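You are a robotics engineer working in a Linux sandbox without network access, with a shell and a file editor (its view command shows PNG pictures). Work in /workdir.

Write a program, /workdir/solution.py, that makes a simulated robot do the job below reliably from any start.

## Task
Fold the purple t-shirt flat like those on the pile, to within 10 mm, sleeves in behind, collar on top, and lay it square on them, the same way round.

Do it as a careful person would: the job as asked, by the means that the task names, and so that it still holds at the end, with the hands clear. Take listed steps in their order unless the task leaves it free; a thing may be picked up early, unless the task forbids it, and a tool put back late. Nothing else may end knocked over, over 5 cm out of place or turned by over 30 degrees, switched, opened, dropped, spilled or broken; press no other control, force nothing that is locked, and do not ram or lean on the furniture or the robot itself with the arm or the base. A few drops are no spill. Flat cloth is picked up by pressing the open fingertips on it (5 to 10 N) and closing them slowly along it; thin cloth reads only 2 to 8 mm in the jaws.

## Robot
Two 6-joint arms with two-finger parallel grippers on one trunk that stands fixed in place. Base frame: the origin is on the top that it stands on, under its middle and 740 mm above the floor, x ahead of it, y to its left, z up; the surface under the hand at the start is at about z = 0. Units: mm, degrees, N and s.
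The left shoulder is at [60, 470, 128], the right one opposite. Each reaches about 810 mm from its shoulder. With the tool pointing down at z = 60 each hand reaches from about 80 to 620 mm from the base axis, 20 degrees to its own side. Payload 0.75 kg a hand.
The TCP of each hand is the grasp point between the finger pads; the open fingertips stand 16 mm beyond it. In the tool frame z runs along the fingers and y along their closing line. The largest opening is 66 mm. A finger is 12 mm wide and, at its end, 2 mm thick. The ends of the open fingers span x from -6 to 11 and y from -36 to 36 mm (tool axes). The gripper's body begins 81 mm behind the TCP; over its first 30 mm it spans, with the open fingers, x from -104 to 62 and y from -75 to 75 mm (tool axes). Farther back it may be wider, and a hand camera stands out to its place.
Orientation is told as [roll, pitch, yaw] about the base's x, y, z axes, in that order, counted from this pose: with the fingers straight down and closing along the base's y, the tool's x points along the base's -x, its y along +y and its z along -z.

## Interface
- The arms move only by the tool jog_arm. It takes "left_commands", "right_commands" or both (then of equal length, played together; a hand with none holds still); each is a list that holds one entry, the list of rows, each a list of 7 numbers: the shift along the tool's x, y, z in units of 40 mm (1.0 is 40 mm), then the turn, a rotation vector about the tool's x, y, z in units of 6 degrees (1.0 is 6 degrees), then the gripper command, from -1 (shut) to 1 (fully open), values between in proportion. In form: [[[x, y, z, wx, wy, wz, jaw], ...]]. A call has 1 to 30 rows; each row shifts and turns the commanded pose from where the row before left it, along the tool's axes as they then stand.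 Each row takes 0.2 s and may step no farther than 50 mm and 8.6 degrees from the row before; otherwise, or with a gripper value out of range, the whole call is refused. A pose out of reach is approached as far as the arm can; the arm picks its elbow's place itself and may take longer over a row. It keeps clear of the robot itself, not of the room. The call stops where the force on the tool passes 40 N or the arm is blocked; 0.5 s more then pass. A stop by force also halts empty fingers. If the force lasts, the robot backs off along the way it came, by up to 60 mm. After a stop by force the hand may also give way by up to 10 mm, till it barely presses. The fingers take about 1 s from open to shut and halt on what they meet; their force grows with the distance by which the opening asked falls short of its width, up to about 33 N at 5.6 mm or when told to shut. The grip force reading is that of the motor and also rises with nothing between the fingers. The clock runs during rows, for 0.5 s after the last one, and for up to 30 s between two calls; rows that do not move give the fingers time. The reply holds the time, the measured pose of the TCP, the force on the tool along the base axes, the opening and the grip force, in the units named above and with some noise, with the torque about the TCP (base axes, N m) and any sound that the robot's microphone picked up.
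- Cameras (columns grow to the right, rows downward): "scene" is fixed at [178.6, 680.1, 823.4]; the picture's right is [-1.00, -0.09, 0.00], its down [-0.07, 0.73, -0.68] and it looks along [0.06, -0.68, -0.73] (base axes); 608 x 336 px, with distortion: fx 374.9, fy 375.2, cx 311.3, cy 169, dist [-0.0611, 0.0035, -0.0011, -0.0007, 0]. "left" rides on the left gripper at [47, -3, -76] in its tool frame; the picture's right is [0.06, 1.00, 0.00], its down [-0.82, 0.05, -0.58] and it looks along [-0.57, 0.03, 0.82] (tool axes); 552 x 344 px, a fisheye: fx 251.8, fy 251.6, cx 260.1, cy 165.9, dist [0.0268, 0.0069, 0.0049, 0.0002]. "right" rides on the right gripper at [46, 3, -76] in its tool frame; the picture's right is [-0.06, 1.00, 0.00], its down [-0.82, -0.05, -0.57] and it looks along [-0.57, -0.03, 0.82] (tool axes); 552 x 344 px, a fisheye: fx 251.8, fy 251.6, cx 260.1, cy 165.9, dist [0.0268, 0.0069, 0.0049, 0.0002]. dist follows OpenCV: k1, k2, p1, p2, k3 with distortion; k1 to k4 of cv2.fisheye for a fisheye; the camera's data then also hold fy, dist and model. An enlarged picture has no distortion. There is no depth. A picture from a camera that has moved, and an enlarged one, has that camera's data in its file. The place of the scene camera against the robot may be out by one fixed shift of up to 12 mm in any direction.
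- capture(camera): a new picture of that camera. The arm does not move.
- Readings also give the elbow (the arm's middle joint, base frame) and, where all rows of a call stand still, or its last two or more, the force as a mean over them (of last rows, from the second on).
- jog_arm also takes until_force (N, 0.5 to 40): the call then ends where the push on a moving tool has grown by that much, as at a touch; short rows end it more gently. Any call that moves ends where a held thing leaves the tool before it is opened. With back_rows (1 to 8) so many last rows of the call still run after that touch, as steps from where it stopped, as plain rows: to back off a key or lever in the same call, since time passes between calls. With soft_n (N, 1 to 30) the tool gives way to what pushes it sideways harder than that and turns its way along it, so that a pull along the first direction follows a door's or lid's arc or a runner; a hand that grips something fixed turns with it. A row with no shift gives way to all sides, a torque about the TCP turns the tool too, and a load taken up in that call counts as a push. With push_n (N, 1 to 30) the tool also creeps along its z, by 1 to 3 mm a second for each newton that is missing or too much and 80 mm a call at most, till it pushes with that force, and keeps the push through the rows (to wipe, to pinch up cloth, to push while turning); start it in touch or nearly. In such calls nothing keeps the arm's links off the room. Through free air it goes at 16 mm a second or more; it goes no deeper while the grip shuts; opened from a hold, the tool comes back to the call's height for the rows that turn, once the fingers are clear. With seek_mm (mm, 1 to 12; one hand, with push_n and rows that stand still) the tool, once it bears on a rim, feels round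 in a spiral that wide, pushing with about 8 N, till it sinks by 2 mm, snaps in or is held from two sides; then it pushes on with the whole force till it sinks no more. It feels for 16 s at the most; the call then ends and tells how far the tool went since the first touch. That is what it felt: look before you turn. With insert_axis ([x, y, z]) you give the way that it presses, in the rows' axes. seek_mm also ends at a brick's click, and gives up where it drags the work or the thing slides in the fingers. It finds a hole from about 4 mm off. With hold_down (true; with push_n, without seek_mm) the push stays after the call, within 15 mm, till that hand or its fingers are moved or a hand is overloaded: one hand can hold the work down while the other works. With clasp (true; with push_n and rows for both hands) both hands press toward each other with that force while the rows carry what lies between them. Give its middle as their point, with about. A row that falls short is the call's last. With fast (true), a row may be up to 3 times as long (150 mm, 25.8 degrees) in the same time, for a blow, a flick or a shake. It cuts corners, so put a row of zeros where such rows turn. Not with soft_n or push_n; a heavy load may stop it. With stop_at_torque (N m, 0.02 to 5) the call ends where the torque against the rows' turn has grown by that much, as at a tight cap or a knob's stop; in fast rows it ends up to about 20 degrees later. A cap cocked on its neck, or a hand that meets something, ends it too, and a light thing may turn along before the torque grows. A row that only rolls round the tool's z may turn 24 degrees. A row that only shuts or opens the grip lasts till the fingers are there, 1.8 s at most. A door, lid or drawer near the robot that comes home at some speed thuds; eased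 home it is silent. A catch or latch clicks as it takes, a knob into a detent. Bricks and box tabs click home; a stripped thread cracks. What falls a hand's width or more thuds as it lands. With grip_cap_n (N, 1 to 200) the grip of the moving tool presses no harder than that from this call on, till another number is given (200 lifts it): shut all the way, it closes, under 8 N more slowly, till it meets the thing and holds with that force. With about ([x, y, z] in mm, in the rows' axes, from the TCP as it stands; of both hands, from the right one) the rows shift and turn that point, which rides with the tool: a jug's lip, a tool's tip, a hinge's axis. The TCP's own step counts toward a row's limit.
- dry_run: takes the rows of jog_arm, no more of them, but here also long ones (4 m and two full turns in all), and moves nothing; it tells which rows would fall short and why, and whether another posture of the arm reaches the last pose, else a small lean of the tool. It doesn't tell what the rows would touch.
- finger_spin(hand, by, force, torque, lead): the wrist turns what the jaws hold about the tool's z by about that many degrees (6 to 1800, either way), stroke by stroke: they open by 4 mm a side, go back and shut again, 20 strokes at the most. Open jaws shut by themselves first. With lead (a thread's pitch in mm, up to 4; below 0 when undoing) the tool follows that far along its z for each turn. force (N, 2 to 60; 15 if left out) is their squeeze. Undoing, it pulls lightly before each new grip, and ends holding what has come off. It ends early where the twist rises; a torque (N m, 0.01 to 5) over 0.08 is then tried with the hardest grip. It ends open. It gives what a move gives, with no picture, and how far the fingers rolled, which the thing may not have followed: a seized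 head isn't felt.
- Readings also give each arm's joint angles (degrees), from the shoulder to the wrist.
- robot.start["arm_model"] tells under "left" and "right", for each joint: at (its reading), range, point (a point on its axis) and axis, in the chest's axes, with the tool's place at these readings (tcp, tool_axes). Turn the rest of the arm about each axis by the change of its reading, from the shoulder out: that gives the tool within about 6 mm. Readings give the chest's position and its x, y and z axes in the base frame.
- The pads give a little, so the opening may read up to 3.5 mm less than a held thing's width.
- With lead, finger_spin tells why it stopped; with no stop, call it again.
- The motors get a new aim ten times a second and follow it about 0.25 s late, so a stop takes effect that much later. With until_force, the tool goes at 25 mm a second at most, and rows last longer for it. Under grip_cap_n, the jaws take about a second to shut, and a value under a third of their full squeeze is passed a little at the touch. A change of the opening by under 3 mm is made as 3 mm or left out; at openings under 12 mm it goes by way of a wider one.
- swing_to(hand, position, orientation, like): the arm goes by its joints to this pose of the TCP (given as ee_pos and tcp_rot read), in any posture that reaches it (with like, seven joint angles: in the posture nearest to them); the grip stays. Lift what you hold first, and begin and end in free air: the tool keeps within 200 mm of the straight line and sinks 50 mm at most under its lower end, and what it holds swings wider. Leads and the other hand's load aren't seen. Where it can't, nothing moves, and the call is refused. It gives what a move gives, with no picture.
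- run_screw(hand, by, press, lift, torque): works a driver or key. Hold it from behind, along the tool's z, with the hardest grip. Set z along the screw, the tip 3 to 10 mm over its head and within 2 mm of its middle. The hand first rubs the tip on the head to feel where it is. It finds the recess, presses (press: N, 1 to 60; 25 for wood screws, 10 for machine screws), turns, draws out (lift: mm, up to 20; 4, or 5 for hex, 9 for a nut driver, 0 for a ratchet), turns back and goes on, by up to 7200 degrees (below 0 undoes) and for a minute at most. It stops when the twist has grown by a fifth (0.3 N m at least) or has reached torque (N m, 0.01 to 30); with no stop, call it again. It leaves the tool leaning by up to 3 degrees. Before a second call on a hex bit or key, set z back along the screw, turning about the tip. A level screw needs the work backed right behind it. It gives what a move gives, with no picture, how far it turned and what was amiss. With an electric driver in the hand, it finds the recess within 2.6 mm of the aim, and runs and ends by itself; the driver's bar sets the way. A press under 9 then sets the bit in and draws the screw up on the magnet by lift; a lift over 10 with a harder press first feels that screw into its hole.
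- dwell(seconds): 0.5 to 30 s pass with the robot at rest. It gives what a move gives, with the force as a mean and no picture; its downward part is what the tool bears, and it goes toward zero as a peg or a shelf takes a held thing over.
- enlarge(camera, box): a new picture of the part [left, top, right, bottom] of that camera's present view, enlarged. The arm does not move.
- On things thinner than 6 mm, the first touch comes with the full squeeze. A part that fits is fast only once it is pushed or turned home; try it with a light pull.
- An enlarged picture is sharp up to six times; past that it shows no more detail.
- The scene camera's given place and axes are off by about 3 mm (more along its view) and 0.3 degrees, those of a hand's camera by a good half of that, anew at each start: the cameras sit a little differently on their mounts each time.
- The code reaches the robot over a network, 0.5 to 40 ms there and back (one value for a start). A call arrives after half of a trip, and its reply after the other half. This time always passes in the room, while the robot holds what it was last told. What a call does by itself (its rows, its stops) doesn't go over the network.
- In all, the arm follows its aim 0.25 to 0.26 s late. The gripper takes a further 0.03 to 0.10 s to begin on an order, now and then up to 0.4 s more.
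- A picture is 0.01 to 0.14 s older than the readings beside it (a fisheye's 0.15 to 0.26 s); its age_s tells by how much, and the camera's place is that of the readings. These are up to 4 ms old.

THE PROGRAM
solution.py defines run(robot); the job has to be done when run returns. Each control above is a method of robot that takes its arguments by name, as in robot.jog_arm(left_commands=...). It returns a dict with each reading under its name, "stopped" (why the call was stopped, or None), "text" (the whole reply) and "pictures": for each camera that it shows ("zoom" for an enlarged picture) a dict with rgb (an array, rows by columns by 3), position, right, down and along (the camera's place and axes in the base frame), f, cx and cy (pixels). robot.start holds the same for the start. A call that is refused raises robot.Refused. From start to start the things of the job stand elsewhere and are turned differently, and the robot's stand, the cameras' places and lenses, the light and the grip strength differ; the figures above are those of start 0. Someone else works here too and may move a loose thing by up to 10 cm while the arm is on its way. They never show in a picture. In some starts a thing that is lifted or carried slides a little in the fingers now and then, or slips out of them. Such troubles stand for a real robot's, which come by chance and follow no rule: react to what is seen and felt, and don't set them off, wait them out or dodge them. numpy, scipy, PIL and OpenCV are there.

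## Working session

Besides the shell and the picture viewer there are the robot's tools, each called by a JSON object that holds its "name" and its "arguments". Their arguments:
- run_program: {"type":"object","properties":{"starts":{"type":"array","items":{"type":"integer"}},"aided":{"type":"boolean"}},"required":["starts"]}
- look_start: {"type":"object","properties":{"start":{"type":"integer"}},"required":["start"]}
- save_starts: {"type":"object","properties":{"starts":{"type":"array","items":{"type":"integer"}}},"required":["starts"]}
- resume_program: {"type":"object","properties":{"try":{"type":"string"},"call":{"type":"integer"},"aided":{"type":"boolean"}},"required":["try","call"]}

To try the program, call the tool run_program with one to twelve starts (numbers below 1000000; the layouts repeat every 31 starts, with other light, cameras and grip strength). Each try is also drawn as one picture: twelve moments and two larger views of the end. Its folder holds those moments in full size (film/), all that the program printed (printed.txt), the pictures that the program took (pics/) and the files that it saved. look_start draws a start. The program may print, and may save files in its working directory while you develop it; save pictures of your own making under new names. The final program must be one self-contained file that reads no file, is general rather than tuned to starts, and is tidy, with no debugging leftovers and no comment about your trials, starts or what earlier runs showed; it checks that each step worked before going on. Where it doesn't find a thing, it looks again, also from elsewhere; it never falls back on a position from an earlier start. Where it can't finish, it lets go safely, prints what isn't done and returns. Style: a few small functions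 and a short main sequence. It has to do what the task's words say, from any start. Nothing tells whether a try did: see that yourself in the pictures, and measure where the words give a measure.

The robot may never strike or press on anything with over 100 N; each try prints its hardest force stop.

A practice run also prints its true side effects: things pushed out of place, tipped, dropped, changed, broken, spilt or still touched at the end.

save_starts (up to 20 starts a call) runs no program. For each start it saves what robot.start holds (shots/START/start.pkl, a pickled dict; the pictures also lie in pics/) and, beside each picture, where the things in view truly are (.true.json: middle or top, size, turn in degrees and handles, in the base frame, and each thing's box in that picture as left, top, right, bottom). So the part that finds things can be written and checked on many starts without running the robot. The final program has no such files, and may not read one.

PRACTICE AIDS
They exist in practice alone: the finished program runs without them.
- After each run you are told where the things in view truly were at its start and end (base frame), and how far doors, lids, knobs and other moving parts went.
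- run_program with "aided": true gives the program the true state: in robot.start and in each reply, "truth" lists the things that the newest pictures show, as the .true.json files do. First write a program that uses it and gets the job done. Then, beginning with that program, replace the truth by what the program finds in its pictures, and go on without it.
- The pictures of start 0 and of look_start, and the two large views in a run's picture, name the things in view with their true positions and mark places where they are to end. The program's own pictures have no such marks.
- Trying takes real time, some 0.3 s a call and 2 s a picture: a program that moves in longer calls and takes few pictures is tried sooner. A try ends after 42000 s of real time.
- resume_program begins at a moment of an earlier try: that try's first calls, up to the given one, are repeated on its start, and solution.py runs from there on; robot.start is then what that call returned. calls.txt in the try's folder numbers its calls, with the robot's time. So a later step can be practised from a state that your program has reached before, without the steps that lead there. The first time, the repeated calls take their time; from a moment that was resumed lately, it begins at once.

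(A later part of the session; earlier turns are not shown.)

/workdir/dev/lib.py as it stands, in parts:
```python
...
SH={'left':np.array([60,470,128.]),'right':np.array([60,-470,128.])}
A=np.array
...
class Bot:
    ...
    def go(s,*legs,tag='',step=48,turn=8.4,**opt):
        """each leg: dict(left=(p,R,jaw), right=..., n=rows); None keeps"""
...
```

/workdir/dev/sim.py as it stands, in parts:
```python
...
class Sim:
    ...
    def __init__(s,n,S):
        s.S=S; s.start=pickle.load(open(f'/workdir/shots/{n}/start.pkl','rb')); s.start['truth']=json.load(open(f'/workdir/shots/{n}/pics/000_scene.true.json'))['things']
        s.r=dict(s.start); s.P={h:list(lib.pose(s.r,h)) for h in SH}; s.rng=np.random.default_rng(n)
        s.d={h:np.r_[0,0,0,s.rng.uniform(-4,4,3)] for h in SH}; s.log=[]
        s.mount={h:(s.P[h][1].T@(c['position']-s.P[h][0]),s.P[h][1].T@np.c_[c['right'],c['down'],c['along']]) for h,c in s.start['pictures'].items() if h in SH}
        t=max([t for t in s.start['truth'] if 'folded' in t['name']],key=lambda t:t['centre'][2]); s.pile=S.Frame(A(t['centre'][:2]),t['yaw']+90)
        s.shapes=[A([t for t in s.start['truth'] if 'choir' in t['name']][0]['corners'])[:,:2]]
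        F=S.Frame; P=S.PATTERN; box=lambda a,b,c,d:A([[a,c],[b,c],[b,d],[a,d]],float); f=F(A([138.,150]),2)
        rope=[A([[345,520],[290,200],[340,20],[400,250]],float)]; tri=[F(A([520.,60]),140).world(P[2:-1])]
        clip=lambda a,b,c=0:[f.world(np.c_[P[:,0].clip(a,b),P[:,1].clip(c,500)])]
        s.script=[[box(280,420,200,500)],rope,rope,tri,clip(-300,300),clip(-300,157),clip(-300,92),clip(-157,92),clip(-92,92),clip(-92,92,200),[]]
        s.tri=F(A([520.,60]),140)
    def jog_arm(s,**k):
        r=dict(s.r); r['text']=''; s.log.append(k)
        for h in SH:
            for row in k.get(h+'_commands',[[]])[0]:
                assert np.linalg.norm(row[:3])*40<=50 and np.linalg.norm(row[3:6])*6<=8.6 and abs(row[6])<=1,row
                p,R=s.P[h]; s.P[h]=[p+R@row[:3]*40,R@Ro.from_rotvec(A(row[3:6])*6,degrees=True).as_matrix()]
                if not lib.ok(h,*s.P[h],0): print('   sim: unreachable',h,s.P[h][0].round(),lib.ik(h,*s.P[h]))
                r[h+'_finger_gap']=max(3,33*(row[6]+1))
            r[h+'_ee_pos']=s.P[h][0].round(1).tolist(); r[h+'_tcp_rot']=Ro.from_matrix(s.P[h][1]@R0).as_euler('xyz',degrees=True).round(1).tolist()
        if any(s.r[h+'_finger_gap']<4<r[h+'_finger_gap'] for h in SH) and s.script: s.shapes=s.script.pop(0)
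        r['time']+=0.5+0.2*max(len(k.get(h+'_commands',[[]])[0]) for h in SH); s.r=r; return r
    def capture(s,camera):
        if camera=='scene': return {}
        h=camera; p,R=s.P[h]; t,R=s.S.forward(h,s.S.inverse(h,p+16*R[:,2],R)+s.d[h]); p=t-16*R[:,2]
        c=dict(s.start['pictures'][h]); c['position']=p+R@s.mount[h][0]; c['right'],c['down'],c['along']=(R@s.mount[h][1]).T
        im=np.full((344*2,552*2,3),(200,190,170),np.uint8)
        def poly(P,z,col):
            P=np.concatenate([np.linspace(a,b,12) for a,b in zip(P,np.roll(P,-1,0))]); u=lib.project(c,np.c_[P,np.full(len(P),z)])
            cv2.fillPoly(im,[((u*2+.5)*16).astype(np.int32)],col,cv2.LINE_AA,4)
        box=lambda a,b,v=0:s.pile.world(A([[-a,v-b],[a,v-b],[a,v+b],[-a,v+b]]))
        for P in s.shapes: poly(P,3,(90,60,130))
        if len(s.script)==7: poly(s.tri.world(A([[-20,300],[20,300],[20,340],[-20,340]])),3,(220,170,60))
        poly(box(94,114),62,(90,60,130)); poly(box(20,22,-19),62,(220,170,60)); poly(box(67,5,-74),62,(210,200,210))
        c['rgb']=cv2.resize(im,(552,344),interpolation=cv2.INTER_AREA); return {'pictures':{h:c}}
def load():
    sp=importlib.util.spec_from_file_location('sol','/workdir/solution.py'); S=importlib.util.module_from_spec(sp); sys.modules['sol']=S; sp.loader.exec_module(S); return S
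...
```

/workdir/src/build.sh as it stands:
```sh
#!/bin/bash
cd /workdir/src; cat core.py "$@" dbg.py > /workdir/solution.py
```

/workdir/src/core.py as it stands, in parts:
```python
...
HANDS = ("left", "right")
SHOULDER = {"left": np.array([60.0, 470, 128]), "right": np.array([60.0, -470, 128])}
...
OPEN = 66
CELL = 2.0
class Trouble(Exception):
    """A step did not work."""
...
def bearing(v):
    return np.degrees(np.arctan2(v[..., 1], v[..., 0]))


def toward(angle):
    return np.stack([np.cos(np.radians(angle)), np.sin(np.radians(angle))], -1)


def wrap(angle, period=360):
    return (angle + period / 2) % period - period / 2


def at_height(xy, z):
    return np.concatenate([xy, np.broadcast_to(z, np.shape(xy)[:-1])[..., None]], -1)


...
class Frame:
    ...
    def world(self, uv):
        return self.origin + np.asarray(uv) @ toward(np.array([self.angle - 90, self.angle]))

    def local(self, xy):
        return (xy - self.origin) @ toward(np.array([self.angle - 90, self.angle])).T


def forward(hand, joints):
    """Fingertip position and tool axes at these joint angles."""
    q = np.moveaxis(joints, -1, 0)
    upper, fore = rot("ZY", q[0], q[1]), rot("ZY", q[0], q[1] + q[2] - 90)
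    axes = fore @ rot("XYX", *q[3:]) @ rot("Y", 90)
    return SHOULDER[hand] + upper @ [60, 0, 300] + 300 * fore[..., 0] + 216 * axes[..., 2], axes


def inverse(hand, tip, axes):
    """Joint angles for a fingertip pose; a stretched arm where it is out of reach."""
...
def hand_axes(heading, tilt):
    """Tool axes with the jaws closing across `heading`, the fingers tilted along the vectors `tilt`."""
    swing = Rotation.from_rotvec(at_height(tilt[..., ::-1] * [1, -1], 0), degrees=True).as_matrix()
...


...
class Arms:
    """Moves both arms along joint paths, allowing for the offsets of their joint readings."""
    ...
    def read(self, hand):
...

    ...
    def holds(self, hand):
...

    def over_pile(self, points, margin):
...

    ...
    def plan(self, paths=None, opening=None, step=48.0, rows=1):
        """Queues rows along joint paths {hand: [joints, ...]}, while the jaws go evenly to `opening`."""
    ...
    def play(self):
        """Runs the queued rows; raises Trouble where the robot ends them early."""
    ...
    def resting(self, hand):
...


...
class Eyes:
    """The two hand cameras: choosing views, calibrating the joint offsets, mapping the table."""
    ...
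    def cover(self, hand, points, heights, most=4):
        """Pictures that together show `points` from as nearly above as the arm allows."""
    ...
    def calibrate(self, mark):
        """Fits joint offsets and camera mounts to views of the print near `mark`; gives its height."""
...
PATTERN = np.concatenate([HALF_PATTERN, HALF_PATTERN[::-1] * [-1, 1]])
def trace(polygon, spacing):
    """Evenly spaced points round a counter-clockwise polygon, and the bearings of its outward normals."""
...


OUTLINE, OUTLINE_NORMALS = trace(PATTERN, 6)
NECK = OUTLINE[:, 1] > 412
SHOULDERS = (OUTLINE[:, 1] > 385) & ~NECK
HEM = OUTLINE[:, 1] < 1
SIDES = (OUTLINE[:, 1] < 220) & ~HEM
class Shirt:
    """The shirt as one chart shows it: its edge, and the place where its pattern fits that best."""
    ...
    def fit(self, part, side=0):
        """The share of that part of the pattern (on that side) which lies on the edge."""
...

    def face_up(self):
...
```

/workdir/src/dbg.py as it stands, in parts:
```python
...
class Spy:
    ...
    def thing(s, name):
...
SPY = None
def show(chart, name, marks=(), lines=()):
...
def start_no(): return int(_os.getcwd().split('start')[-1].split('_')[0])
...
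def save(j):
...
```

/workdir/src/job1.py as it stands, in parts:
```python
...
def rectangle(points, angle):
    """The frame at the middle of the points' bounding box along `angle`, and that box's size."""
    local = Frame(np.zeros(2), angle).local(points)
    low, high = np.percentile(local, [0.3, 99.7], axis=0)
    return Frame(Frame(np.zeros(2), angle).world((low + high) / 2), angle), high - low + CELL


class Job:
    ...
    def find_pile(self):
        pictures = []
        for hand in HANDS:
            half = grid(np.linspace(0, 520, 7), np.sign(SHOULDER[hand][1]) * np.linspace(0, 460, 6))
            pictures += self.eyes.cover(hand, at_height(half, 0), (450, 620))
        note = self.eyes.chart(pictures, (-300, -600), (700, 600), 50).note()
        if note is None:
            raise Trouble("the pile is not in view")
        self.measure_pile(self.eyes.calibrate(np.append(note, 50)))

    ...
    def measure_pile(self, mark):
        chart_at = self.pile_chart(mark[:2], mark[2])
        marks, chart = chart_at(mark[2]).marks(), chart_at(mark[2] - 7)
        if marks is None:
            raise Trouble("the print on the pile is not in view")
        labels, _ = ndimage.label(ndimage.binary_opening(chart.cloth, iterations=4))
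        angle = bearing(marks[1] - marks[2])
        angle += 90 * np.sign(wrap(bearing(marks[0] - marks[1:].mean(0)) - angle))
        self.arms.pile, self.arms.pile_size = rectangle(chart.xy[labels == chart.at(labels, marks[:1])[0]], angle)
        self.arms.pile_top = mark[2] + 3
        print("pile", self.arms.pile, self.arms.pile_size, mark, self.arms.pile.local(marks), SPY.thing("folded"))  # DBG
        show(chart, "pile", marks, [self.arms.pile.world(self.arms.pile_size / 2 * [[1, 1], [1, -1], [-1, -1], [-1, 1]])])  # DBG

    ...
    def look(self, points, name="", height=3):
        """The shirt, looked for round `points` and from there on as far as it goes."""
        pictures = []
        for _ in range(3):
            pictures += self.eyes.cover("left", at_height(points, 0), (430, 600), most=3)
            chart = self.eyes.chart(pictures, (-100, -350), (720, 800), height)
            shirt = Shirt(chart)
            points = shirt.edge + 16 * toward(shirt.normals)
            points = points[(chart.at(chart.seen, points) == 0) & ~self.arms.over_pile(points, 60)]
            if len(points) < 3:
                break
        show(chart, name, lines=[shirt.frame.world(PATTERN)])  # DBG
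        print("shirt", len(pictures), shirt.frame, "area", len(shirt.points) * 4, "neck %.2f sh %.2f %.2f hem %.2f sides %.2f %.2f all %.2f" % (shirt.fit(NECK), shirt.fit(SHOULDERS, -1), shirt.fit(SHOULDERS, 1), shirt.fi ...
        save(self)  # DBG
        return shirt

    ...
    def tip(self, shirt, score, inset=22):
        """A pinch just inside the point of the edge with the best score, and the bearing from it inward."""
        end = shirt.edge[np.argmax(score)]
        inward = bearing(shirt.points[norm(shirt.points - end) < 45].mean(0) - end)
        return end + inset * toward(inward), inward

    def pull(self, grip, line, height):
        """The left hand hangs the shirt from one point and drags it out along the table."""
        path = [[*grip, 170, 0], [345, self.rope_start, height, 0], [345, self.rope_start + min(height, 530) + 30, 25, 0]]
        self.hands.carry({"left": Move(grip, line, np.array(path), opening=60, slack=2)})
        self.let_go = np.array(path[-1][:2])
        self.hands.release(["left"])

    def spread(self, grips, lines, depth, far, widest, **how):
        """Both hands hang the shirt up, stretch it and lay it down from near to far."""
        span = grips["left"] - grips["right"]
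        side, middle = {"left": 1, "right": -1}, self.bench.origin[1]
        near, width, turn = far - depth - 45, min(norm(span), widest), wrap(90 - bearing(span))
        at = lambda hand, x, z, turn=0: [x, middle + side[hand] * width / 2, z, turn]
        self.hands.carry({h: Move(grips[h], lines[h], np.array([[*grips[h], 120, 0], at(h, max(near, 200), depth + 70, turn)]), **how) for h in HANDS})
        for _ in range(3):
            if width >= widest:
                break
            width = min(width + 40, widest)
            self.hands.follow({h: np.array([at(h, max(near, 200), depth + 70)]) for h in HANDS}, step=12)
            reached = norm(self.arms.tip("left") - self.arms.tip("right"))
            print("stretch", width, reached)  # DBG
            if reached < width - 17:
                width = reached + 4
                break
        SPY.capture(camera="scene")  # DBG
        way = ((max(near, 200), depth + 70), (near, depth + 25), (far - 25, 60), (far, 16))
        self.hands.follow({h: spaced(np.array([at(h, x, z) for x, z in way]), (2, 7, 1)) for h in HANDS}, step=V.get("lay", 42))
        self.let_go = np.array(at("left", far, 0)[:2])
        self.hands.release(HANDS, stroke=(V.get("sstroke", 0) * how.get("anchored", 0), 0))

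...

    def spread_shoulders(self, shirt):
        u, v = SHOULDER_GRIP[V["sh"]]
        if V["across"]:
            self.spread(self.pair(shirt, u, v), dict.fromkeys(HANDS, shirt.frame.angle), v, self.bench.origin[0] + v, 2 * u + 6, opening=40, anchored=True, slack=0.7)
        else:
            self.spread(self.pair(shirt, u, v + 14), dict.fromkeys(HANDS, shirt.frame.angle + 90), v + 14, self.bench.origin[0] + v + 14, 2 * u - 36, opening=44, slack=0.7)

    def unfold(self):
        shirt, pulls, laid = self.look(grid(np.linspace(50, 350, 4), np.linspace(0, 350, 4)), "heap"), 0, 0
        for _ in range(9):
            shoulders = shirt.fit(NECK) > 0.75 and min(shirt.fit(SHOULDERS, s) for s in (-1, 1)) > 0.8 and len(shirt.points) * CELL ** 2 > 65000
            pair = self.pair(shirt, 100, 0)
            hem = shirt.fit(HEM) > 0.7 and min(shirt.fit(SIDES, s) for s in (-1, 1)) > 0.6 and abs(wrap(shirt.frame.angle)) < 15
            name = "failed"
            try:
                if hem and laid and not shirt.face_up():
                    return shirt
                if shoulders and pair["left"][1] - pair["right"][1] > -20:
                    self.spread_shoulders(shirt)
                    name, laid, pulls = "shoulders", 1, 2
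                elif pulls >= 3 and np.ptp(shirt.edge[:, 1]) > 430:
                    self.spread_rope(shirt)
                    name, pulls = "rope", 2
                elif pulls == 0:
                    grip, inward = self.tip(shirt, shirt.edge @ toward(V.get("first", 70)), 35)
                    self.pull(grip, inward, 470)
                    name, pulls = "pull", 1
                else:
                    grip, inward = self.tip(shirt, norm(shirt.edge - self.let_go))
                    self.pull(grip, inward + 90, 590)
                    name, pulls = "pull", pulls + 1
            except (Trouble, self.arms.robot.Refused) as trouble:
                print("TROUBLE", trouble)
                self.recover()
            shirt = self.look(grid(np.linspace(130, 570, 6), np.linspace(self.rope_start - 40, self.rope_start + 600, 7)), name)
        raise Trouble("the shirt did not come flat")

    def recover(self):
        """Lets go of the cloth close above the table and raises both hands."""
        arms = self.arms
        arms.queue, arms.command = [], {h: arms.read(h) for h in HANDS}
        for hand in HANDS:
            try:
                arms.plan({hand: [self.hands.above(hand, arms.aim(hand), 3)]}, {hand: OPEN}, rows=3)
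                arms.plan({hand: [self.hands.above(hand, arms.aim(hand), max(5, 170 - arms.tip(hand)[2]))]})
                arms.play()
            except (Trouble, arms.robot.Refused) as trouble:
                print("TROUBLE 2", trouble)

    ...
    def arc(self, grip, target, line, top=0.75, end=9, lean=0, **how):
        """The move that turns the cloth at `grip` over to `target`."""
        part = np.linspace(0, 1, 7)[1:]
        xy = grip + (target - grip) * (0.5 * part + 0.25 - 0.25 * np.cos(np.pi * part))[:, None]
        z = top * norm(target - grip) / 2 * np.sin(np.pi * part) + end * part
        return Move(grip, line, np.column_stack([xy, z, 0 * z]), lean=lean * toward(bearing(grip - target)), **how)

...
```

```bash
cd /workdir; cat > dev/site.py <<'EOF'
import sys,json,pickle,numpy as np,cv2
sys.path.insert(0,'/workdir/dev'); import sim
S=sim.load(); from types import SimpleNamespace as NS
grid,Frame,norm=S.grid,S.Frame,S.norm
DRAG=int(sys.argv[1]); HW=int(sys.argv[2])
outline=S.trace(S.PATTERN,25)[0]
swept=np.vstack([outline,outline+[0,DRAG],grid(np.linspace(-HW,HW,15),[435+DRAG])])
ims=[]
for n in range(31):
    T=json.load(open(f'/workdir/shots/{n}/pics/000_scene.true.json'))['things']
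    t=max([t for t in T if 'folded' in t['name']],key=lambda t:t['centre'][2]); pile=Frame(np.array(t['centre'][:2]),t['yaw']+90)
    best=(1e9,)
    for angle in range(135,191,5):
        o=grid(range(400,580,10),range(0,330,10)); F=Frame(np.zeros(2),angle)
        p=o[:,None]+F.world(swept)
        gaps=[(abs(pile.local(p))-[95,115]).max(-1)-15,norm(p)-60,norm(p-S.SHOULDER['left'][:2])-100,570-p[...,0],p[...,0]-30]
        clash=sum(np.maximum(0,-g.min(1)) for g in gaps)
        reach=norm(o[:,None]+F.world([[-62,0],[-62,410]])-S.SHOULDER['right'][:2]).max(1)
        c=3*clash+reach; i=c.argmin()
        if c[i]<best[0]: best=(c[i],o[i],angle,clash[i],reach[i],[round(min(0,g[i].min())) for g in gaps])
    print(n,pile.origin,round(S.wrap(pile.angle)),best[1],best[2],round(best[3]),round(best[4]),best[5])
    im=np.full((200,260,3),255,np.uint8); px=lambda p:np.c_[(600-np.atleast_2d(p)[:,1])/4,(720-np.atleast_2d(p)[:,0])/4].astype(np.int32)
    cv2.polylines(im,[px(Frame(best[1],best[2]).world(S.PATTERN))],True,(200,0,200))
    cv2.polylines(im,[px(pile.world(np.array([[1,1],[1,-1],[-1,-1],[-1,1]])*[95,115]))],True,(0,0,200))
    for q in T:
        if 'shirt' not in q['name']:
            cv2.polylines(im,[px(Frame(np.array(q['centre'][:2]),q['yaw']+90).world(np.array([[1,1],[1,-1],[-1,-1],[-1,1]])*np.array(q['size'][:2])/2))],True,(0,150,0))
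    cv2.circle(im,tuple(px([0,0])[0]),11,0); cv2.circle(im,tuple(px([60,470])[0]),25,0); cv2.putText(im,str(n),(2,12),0,.5,0); im[-1]=0; im[:,-1]=0; ims.append(im)
ims.append(ims[0]*0)
cv2.imwrite('/tmp/a.png',np.vstack([np.hstack(ims[i:i+8]) for i in range(0,32,8)]))
EOF
python dev/site.py 30 200
```

```text
0 [ 180. -184.] 13 [530.  90.] 160 19 673 [0, 0, 0, -14, -5]
1 [ 259. -279.] -4 [540.  20.] 170 0 636 [0, 0, 0, 0, 0]
2 [ 284. -121.] 1 [530. 110.] 160 21 688 [-2, 0, 0, -14, -5]
3 [ 240. -258.] -32 [540.  80.] 170 8 678 [-1, -7, 0, 0, 0]
4 [ 303. -111.] 1 [540.   0.] 190 34 639 [-34, 0, 0, 0, 0]
5 [136. 196.] -168 [540.   0.] 190 88 639 [-88, 0, 0, 0, 0]
6 [ 226. -258.] -15 [540.  50.] 170 2 656 [-1, -2, 0, 0, 0]
7 [ 138. -198.] -15 [540.  90.] 170 8 685 [0, -8, 0, 0, 0]
8 [ 174. -224.] -18 [540.  70.] 170 8 670 [-4, -5, 0, 0, 0]
9 [ 185. -191.] 16 [530.  90.] 160 19 673 [0, 0, 0, -14, -5]
10 [ 231. -272.] -25 [540.  60.] 170 3 663 [0, -3, 0, 0, 0]Traceback (most recent call last):
  File "/workdir/dev/site.py", line 11, in <module>
    t=max([t for t in T if 'folded' in t['name']],key=lambda t:t['centre'][2]); pile=Frame(np.array(t['centre'][:2]),t['yaw']+90)
ValueError: max() iterable argument is empty
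```

View /tmp/a.png

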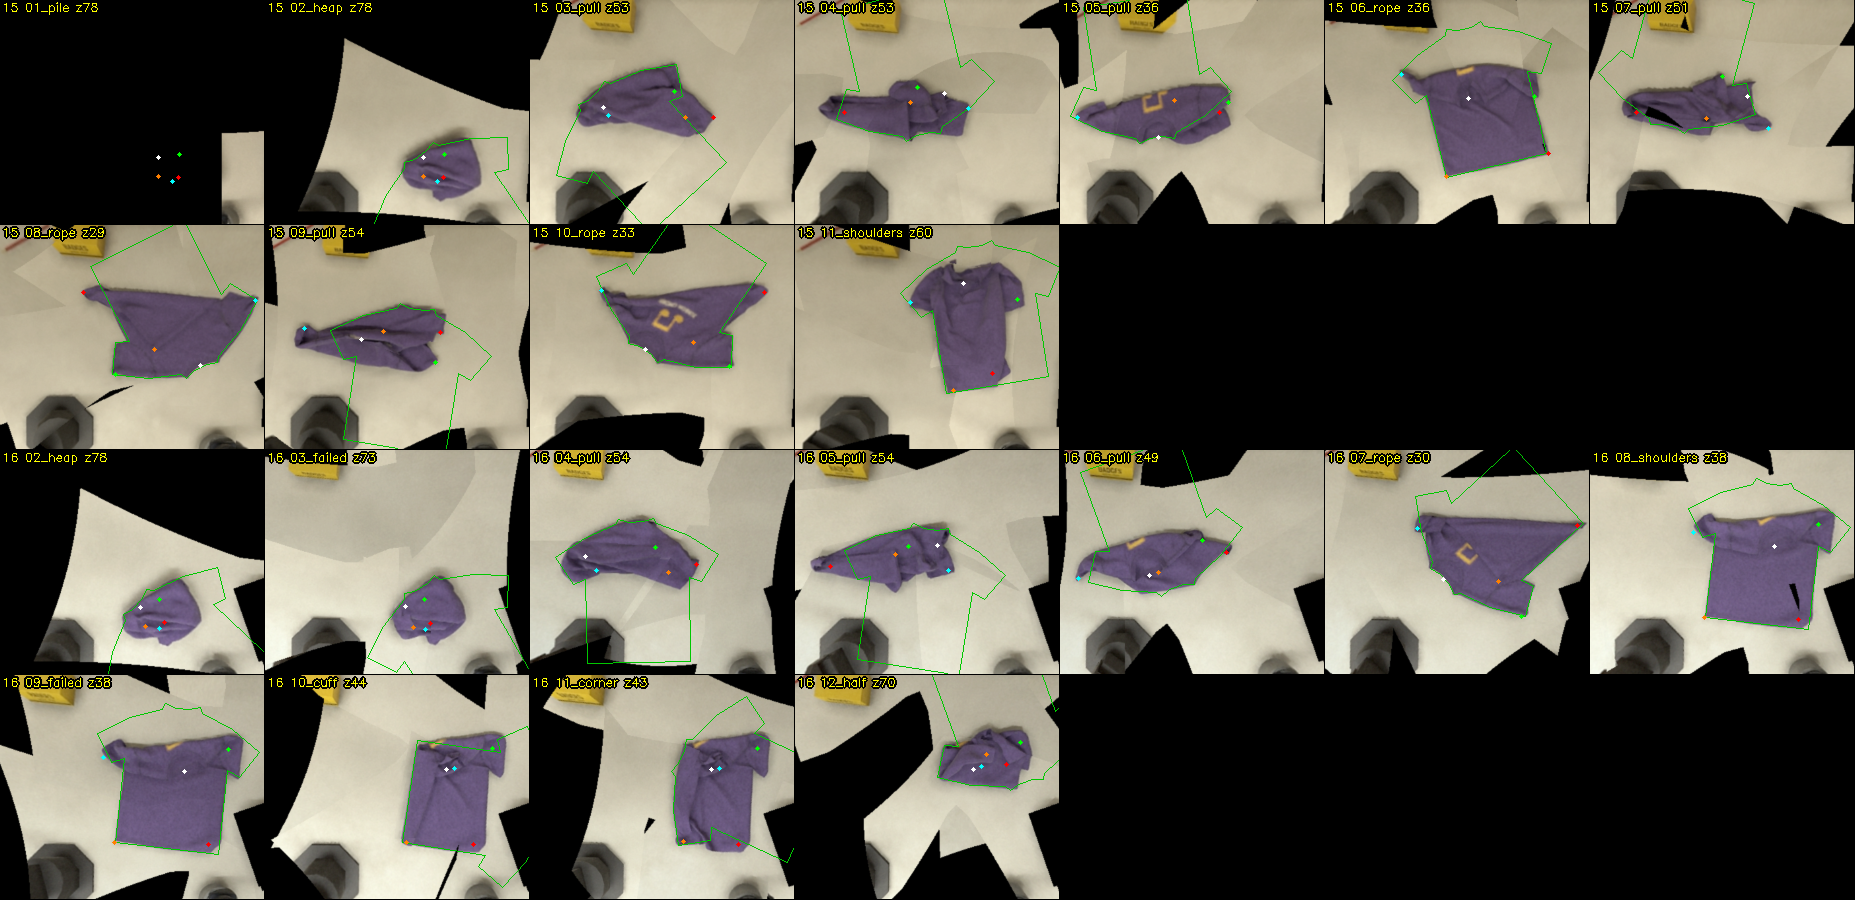

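```bash
cd /workdir; python - <<'EOF'
import json,glob,pickle
out={}
for n in range(31):
    T=[]
    for f in glob.glob(f'shots/{n}/pics/*.true.json'):
        for t in json.load(open(f))['things']:
            if not any(u['name']==t['name'] and u['centre']==t['centre'] for u in T): T.append(t)
    if not any('folded' in t['name'] for t in T):
        print(n,[t['name'] for t in T], glob.glob(f'runs/*_start{n}'))
    out[n]=T
pickle.dump(out,open('dev/truth.pkl','wb'))
EOF
grep -h "folded" runs/007_start11/*.txt | cut -c1-400 | head -3
```

```text
11 ['purple choir t-shirt', 'music book', 'music book', 'stock box', 'pencil'] ['runs/007_start11']
17 ['purple choir t-shirt', 'music book', 'music book'] ['runs/007_start17']
22 ['purple choir t-shirt'] ['runs/007_start22']
CAL [  -2.3 -196.7   57.3] 1.24 {'left': array([ 0.4,  0.1,  0.3, -1.4,  0.5,  2.3]), 'right': array([ 0.2, -0. ,  0. ,  2. , -0.2, -1.7])} {'name': 'folded purple t-shirt', 'centre': [15.0, -194.0, 52.0], 'size': [189.0, 229.0, 21.0], 'yaw': -92.0, 'tilt': 0, 'foot_top_z': [42.0, 62.0]}
    mark, mis = eyes.calibrate(mark); print('CAL', mark, round(mis, 2), arms.offset, robot.thing('folded'))
```

```bash
cd /workdir; python - <<'EOF'
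import json,glob,pickle,re,ast
out=pickle.load(open('dev/truth.pkl','rb'))
for n in (11,17,22):
    for f in glob.glob(f'runs/007_start{n}/*.txt'):
        m=re.search(r"\{'name': 'folded[^}]*\}",open(f).read())
        if m: out[n].append(ast.literal_eval(m.group(0))); print(n,m.group(0)); break
pickle.dump(out,open('dev/truth.pkl','wb'))
EOF
sed -i "s#T=json.load(open(f'/workdir/shots/{n}/pics/000_scene.true.json'))\['things'\]#T=pickle.load(open('/workdir/dev/truth.pkl','rb'))[n]#" dev/site.py; mv dev/site.py dev/sites.py; python dev/sites.py 30 200
```

```text
11 {'name': 'folded purple t-shirt', 'centre': [15.0, -194.0, 52.0], 'size': [189.0, 229.0, 21.0], 'yaw': -92.0, 'tilt': 0, 'foot_top_z': [42.0, 62.0]}
17 {'name': 'folded purple t-shirt', 'centre': [241.0, -74.0, 52.0], 'size': [189.0, 229.0, 21.0], 'yaw': -105.0, 'tilt': 0, 'foot_top_z': [42.0, 62.0]}
22 {'name': 'folded purple t-shirt', 'centre': [42.0, 235.0, 52.0], 'size': [189.0, 229.0, 21.0], 'yaw': 99.0, 'tilt': 0, 'foot_top_z': [42.0, 62.0]}
0 [ 180. -184.] 13 [530.  90.] 160 19 673 [0, 0, 0, -14, -5]
1 [ 259. -279.] -4 [540.  20.] 170 0 636 [0, 0, 0, 0, 0]
2 [ 284. -121.] 1 [530. 110.] 160 21 688 [-2, 0, 0, -14, -5]
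3 [ 240. -258.] -32 [540.  80.] 170 8 678 [-1, -7, 0, 0, 0]
4 [ 303. -111.] 1 [540.   0.] 190 34 639 [-34, 0, 0, 0, 0]
5 [136. 196.] -168 [540.   0.] 190 88 639 [-88, 0, 0, 0, 0]
6 [ 226. -258.] -15 [540.  50.] 170 2 656 [-1, -2, 0, 0, 0]
7 [ 138. -198.] -15 [540.  90.] 170 8 685 [0, -8, 0, 0, 0]
8 [ 174. -224.] -18 [540.  70.] 170 8 670 [-4, -5, 0, 0, 0]
9 [ 185. -191.] 16 [530.  90.] 160 19 673 [0, 0, 0, -14, -5]
10 [ 231. -272.] -25 [540.  60.] 170 3 663 [0, -3, 0, 0, 0]
11 [  15. -194.] -2 [540.  30.] 170 10 643 [-10, 0, 0, 0, 0]
12 [ 257. -259.] 23 [540.  20.] 170 0 636 [0, 0, 0, 0, 0]
13 [ 266. -226.] -24 [540. 130.] 175 4 718 [-4, 0, 0, 0, 0]
14 [ 127. -220.] 25 [530.  90.] 160 19 673 [0, 0, 0, -14, -5]
15 [ 185. -245.] -5 [540.  50.] 170 2 656 [0, -2, 0, 0, 0]
16 [ 189. -184.] 19 [530.  90.] 160 19 673 [0, 0, 0, -14, -5]
17 [241. -74.] -15 [530.   0.] 190 26 631 [-23, -3, 0, 0, 0]
18 [ 130. -231.] -33 [540.  60.] 170 5 663 [-2, -3, 0, 0, 0]
19 [ 271. -158.] 2 [530.  90.] 160 19 673 [0, 0, 0, -14, -5]
20 [ 186. -159.] 8 [530.  90.] 160 19 673 [0, 0, 0, -14, -5]
21 [  75. -206.] 4 [550.  90.] 170 8 692 [-1, 0, 0, -7, 0]
22 [ 42. 235.] -171 [540.   0.] 185 32 634 [-32, 0, 0, 0, 0]
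23 [ 234. -123.] -4 [530. 110.] 160 20 688 [-1, 0, 0, -14, -5]
24 [ 111. -255.] -3 [540.  30.] 170 2 643 [-2, 0, 0, 0, 0]
25 [ 239. -263.] -30 [540.  70.] 170 6 670 [-1, -5, 0, 0, 0]
26 [ 226. -190.] -19 [530.  90.] 160 19 673 [0, 0, 0, -14, -5]
27 [ 205. -221.] 18 [540.  70.] 170 7 670 [-2, -5, 0, 0, 0]
28 [ 121. -220.] 9 [540.  90.] 170 8 685 [0, -8, 0, 0, 0]
29 [ 94. 261.] -156 [540.   0.] 190 10 639 [-10, 0, 0, 0, 0]
30 [ 129. -209.] 14 [540. 100.] 170 12 692 [-2, -10, 0, 0, 0]
```

View /tmp/a.png

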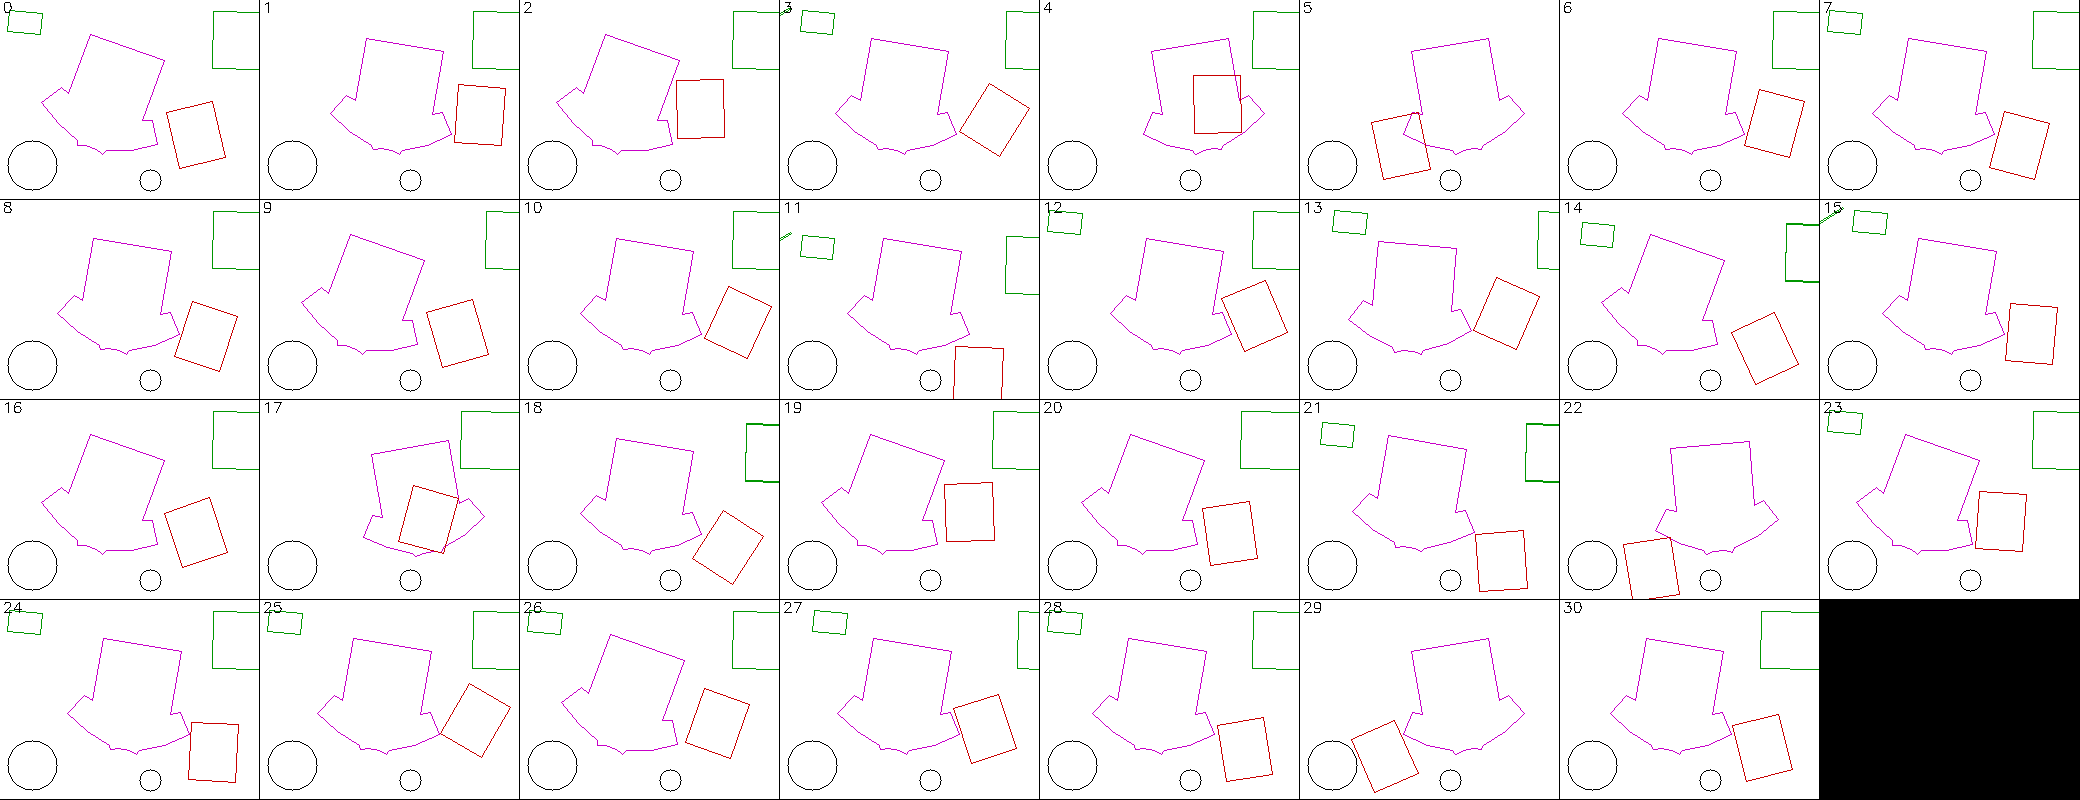

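```bash
cd /workdir/src; cp hands.py hands_old.py; cat > hands.py <<'EOF'


# ---------------------------------------------------------------- handling cloth

@dataclass
class Move:
    """One hand pinches at `grip`, closing along the bearing `line`, and follows `path`.

    The rows of the path are x, y, z and the turn about the upright. With `anchored`, one finger
    stays at `grip` and the other comes to it from along `line`.
    """
    grip: np.ndarray
    line: float
    path: np.ndarray
    opening: float = 42
    anchored: bool = True
    slack: float = 0.3
    lean: tuple = (0, 0)
    level: float = 0


def spaced(path):
    """The path without its first point, cut into short steps; its fourth column is an angle."""
    path = np.array(path, float)
    counts = np.ceil(norm(np.diff(path[:, :4], axis=0) * [1, 1, 1, 4]) / 70 + 1e-6).astype(int)
    return np.concatenate([np.linspace(a, b, n + 1)[1:] for a, b, n in zip(path, path[1:], counts)])


class Hands:
    """Pinches cloth, carries it and lets it go."""
    PINCHES = grid(range(-60, 61, 6), range(-42, 49, 3), (-8, 0, 8))
    CARRIES = grid((-60, -25, 0, 25, 60), range(-104, 105, 8), range(-104, 105, 8))

    def __init__(self, arms):
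        self.arms, self.heading = arms, {}

    def pinch_pose(self, hand, move, heading, partner):
        """The best heading near `heading` and its tool axes for this pinch, and what they cost."""
        turn, tilt, cant = self.PINCHES.T
        axes = hand_axes(heading + turn, tilt[:, None] * toward(heading + turn) + cant[:, None] * toward(heading + turn + 90))
        cost = abs(turn) / move.slack + 0.7 * abs(tilt) + 3 * abs(cant)
        middle = move.grip + move.anchored * move.opening / 2 * toward(move.line)
        for point in (at_height(move.grip, move.level - 7), at_height(middle, move.level + 35)):
            joints, strain = self.arms.strain(hand, point, axes, None if partner is None else point + partner)
            cost += 20 * strain + np.maximum(0, 45 - joints[:, 2]) + 0.03 * abs(joints[:, 5])
        best = cost.argmin()
        return heading + turn[best], axes[best], cost[best]

    def trail(self, hand, joints, heading, path, lean=(0, 0), partners=None):
        """Joint angles along a path, as upright (or at last as leaning) as the arm allows, and their cost."""
        turn, tilt = self.CARRIES[:, 0], self.CARRIES[:, 1:]
        trail, total = [joints], 0
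        for index, point in enumerate(path):
            axes = hand_axes(heading + point[3] + turn, tilt)
            options, strain = self.arms.strain(hand, point[:3], axes, None if partners is None else partners[index, :3])
            cost = norm(tilt - np.multiply(lean, (index + 1) / len(path))) + 2 * abs(turn) + 20 * strain
            cost += np.maximum(0, 45 - options[:, 2])
            best = np.argmin(cost + 0.004 * ((options - trail[-1]) ** 2).sum(1))
            total += cost[best] / len(path) + 20 * strain[best] + 0.0004 * ((options[best] - trail[-1]) ** 2).sum()
            trail.append(options[best])
        return trail[1:], total

    def prepare(self, moves):
        """For each hand the pinch (middle, tool axes), the path's joint angles and its last heading; and the cost of all."""
        plans, total = {}, 0
        for hand, move in moves.items():
            other = next((moves[h] for h in moves if h != hand), None)
            options = []
            for side in (-90, 90):
                heading, axes, cost = self.pinch_pose(hand, move, move.line + side, other and at_height(other.grip - move.grip, 0))
                middle = move.grip + move.anchored * move.opening / 2 * toward(heading - side)
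                trail, more = self.trail(hand, inverse(hand, at_height(move.grip, move.level), axes), move.line + side,
                                         move.path, move.lean, other and other.path)
                options.append((cost + more, middle, axes, trail, move.line + side + move.path[-1][3]))
            cost, *plans[hand] = min(options, key=lambda option: option[0])
            total += cost
        return plans, total

    def touch(self, choices):
        """Sets the open fingertips on the cloth for the cheapest of these sets of moves {hand: Move}.

        Gives those moves, their plans, and for each hand a function from a place to joint angles that press there.
        """
        (plans, cost), moves = min(((self.prepare(moves), moves) for moves in choices), key=lambda option: option[0][1])
        print("touch", round(cost), {h: (m.grip.round(), round(m.line), np.round(m.path[-1]), plans[h][2][-1].round()) for h, m in moves.items()})  # DBG
        if cost > 900:
            raise Trouble("the cloth is out of reach")
        arms = self.arms
        pose = lambda hand, xy, z: inverse(hand, at_height(xy, z), plans[hand][1])
        hover = {h: pose(h, plans[h][0], moves[h].level + 35) for h in moves}
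        centre = np.mean([move.grip for move in moves.values()], 0)
        apart = {h: 60 * (moves[h].grip - centre) / (1 + norm(moves[h].grip - centre)) for h in moves}
        arms.plan({h: [self.shifted(h, hover[h], [*apart[h], 110]) if h in moves else arms.resting(h)] for h in HANDS},
                  {h: moves[h].opening for h in moves})
        arms.plan({h: [self.shifted(h, hover[h], [0, 0, 50])] for h in moves})
        arms.plan({h: [hover[h]] for h in moves}, step=30)
        arms.play()
        lag = {h: arms.command[h] - arms.read(h) for h in moves}
        arms.plan({h: [pose(h, plans[h][0], moves[h].level + 3) + lag[h]] for h in moves}, step=12)
        try:
            arms.play()
        except Trouble as trouble:
            print("The cloth is thick here:", trouble)
        print("lag", {h: (arms.tip(h) - at_height(plans[h][0], moves[h].level + 3)).round(1) for h in moves})  # DBG
        depth = {h: max(moves[h].level, arms.tip(h)[2] - 6) - norm(moves[h].grip - SHOULDER[h][:2]) / 70 for h in moves}
        return moves, plans, lambda hand, xy, ease=0: pose(hand, xy, depth[hand] + ease) + lag[hand]

    def carry(self, *choices):
        """Makes the cheapest of these sets of moves {hand: Move}; gives the one that it made."""
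        arms = self.arms
        moves, plans, pressing = self.touch(choices)
        arms.plan({h: [pressing(h, plans[h][0])] for h in moves})
        anchored = any(move.anchored for move in moves.values())
        arms.plan({h: [pressing(h, moves[h].grip)] for h in moves}, dict.fromkeys(moves, 0), rows=6 if anchored else 1)
        arms.plan(rows=1)
        arms.play()
        snap("pinch", *moves)  # DBG
        self.check(moves)
        self.heading = {h: plans[h][3] for h in moves}
        arms.plan({h: plans[h][2] for h in moves})
        arms.play()
        self.check(moves)
        return moves

    def wipe(self, *choices):
        """Draws the cloth under the fingertips along to the end of the move's path."""
        moves, plans, pressing = self.touch(choices)
        self.arms.plan({h: [pressing(h, plans[h][0], V["ease"])] for h in moves})
        self.arms.plan({h: [pressing(h, xy, V["ease"]) for xy in moves[h].path[:, :2]] for h in moves}, step=12)
        self.arms.play()  # DBG
        snap("wiped", *moves)  # DBG
        self.rise(moves)

    def shifted(self, hand, joints, shift):
        tip, axes = forward(hand, joints)
        lean = np.degrees(np.arccos(-axes[2, 2])) * toward(bearing(axes[:, 2]))
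        heading = bearing((hand_axes(0, lean).T @ axes)[:, 1] * [-1, 1, 1]) - 90
        return self.trail(hand, joints, heading, [np.append(tip + shift, 0)], lean)[0][0]

    def check(self, hands):
        if not all(self.arms.holds(hand) for hand in hands):
            raise Trouble("the cloth is not in the jaws")

    def follow(self, paths, step=48):
        """Carries what is held on along these paths {hand: rows of x, y, z, turn}."""
        partner = lambda hand: next((paths[h] for h in paths if h != hand), None)
        self.arms.plan({h: self.trail(h, self.arms.aim(h), self.heading[h], paths[h], partners=partner(h))[0] for h in paths}, step=step)
        self.arms.play()
        self.check(paths)

    def release(self, hands, direction, stroke=0, exact=False):
        """Opens the jaws toward that bearing, strokes the cloth flat by that much and rises."""
        arms = self.arms
        snap("held", *hands)  # DBG
        if exact:
            arms.plan({h: [arms.aim(h) + arms.command[h] - arms.read(h)] for h in hands}, rows=2)
        poses = {h: forward(h, arms.aim(h)) for h in hands}
        for shift, rows in ((13, 3), (14 + stroke, 1)):
            arms.plan({h: [inverse(h, tip + at_height(shift * toward(direction), 0), axes)] for h, (tip, axes) in poses.items()},
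                      dict.fromkeys(hands, 30), step=20, rows=rows)
        self.rise(hands)

    def rise(self, hands):
        for height in (45, 80):
            self.arms.plan({h: [self.shifted(h, self.arms.aim(h), [0, 0, height])] for h in hands})
        self.arms.play()
EOF
cat >> dbg.py <<'EOF'
def snap(tag, *cams):
    for c in cams:
        SPY.capture(camera=c); print(f'   snap {tag} {c} {SPY.n}')
EOF
cat > job2.py <<'EOF'


# ---------------------------------------------------------------- the job

SIDE = {"left": 1, "right": -1}
ROPE_LAID = np.array([[255, 0], [150, 280], [-150, 280], [-255, 0]])


def rectangle(points, angle):
    """The frame at the middle of the points' bounding box along `angle`, and that box's size."""
    local = Frame(np.zeros(2), angle).local(points)
    low, high = np.percentile(local, [0.3, 99.7], axis=0)
    return Frame(Frame(np.zeros(2), angle).world((low + high) / 2), angle), high - low + CELL


def abreast(way):
    """Both hands' paths from waypoints of x, y and z of their middle, the bearing to the left one and their distance."""
    rows = spaced(way)
    return {h: np.column_stack([rows[:, :2] + SIDE[h] * rows[:, 4:] / 2 * toward(rows[:, 3]), rows[:, 2], rows[:, 3] - way[0][3]])
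            for h in HANDS}


def waypoint(frame, v, z, width):
    """Hands abreast across a garment's frame, whichever way it points."""
    return [*frame.world([0, v]), z, 90 + wrap(frame.angle, 180), width]


class Job:
    def __init__(self, robot):
        self.arms = Arms(robot)
        self.eyes, self.hands = Eyes(self.arms), Hands(self.arms)

    # ------------------------------------------------------------ looking

    def find_pile(self):
        pictures = []
        for hand in HANDS:
            half = grid(np.linspace(0, 520, 7), SIDE[hand] * np.linspace(0, 460, 6))
            pictures += self.eyes.cover(hand, at_height(half, 0), (450, 620))
        note = self.eyes.chart(pictures, (-300, -600), (700, 600), 50).note()
        if note is None:
            raise Trouble("the pile is not in view")
        self.measure_pile(self.eyes.calibrate(np.append(note, 50)))

    def pile_chart(self, middle, height):
        hand = "right" if middle[1] < 0 else "left"
        pictures = self.eyes.cover(hand, at_height(middle + grid([-130, 0, 130], [-130, 0, 130]), height), (330, 460))
        return lambda z: self.eyes.chart(pictures, middle - 220, middle + 220, z)

    def measure_pile(self, mark):
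        chart_at = self.pile_chart(mark[:2], mark[2])
        marks, chart = chart_at(mark[2]).marks(), chart_at(mark[2] - 7)
        if marks is None:
            raise Trouble("the print on the pile is not in view")
        labels, _ = ndimage.label(ndimage.binary_opening(chart.cloth, iterations=4))
        angle = bearing(marks[1] - marks[2])
        angle += 90 * np.sign(wrap(bearing(marks[0] - marks[1:].mean(0)) - angle))
        self.arms.pile, self.arms.pile_size = rectangle(chart.xy[labels == chart.at(labels, marks[:1])[0]], angle)
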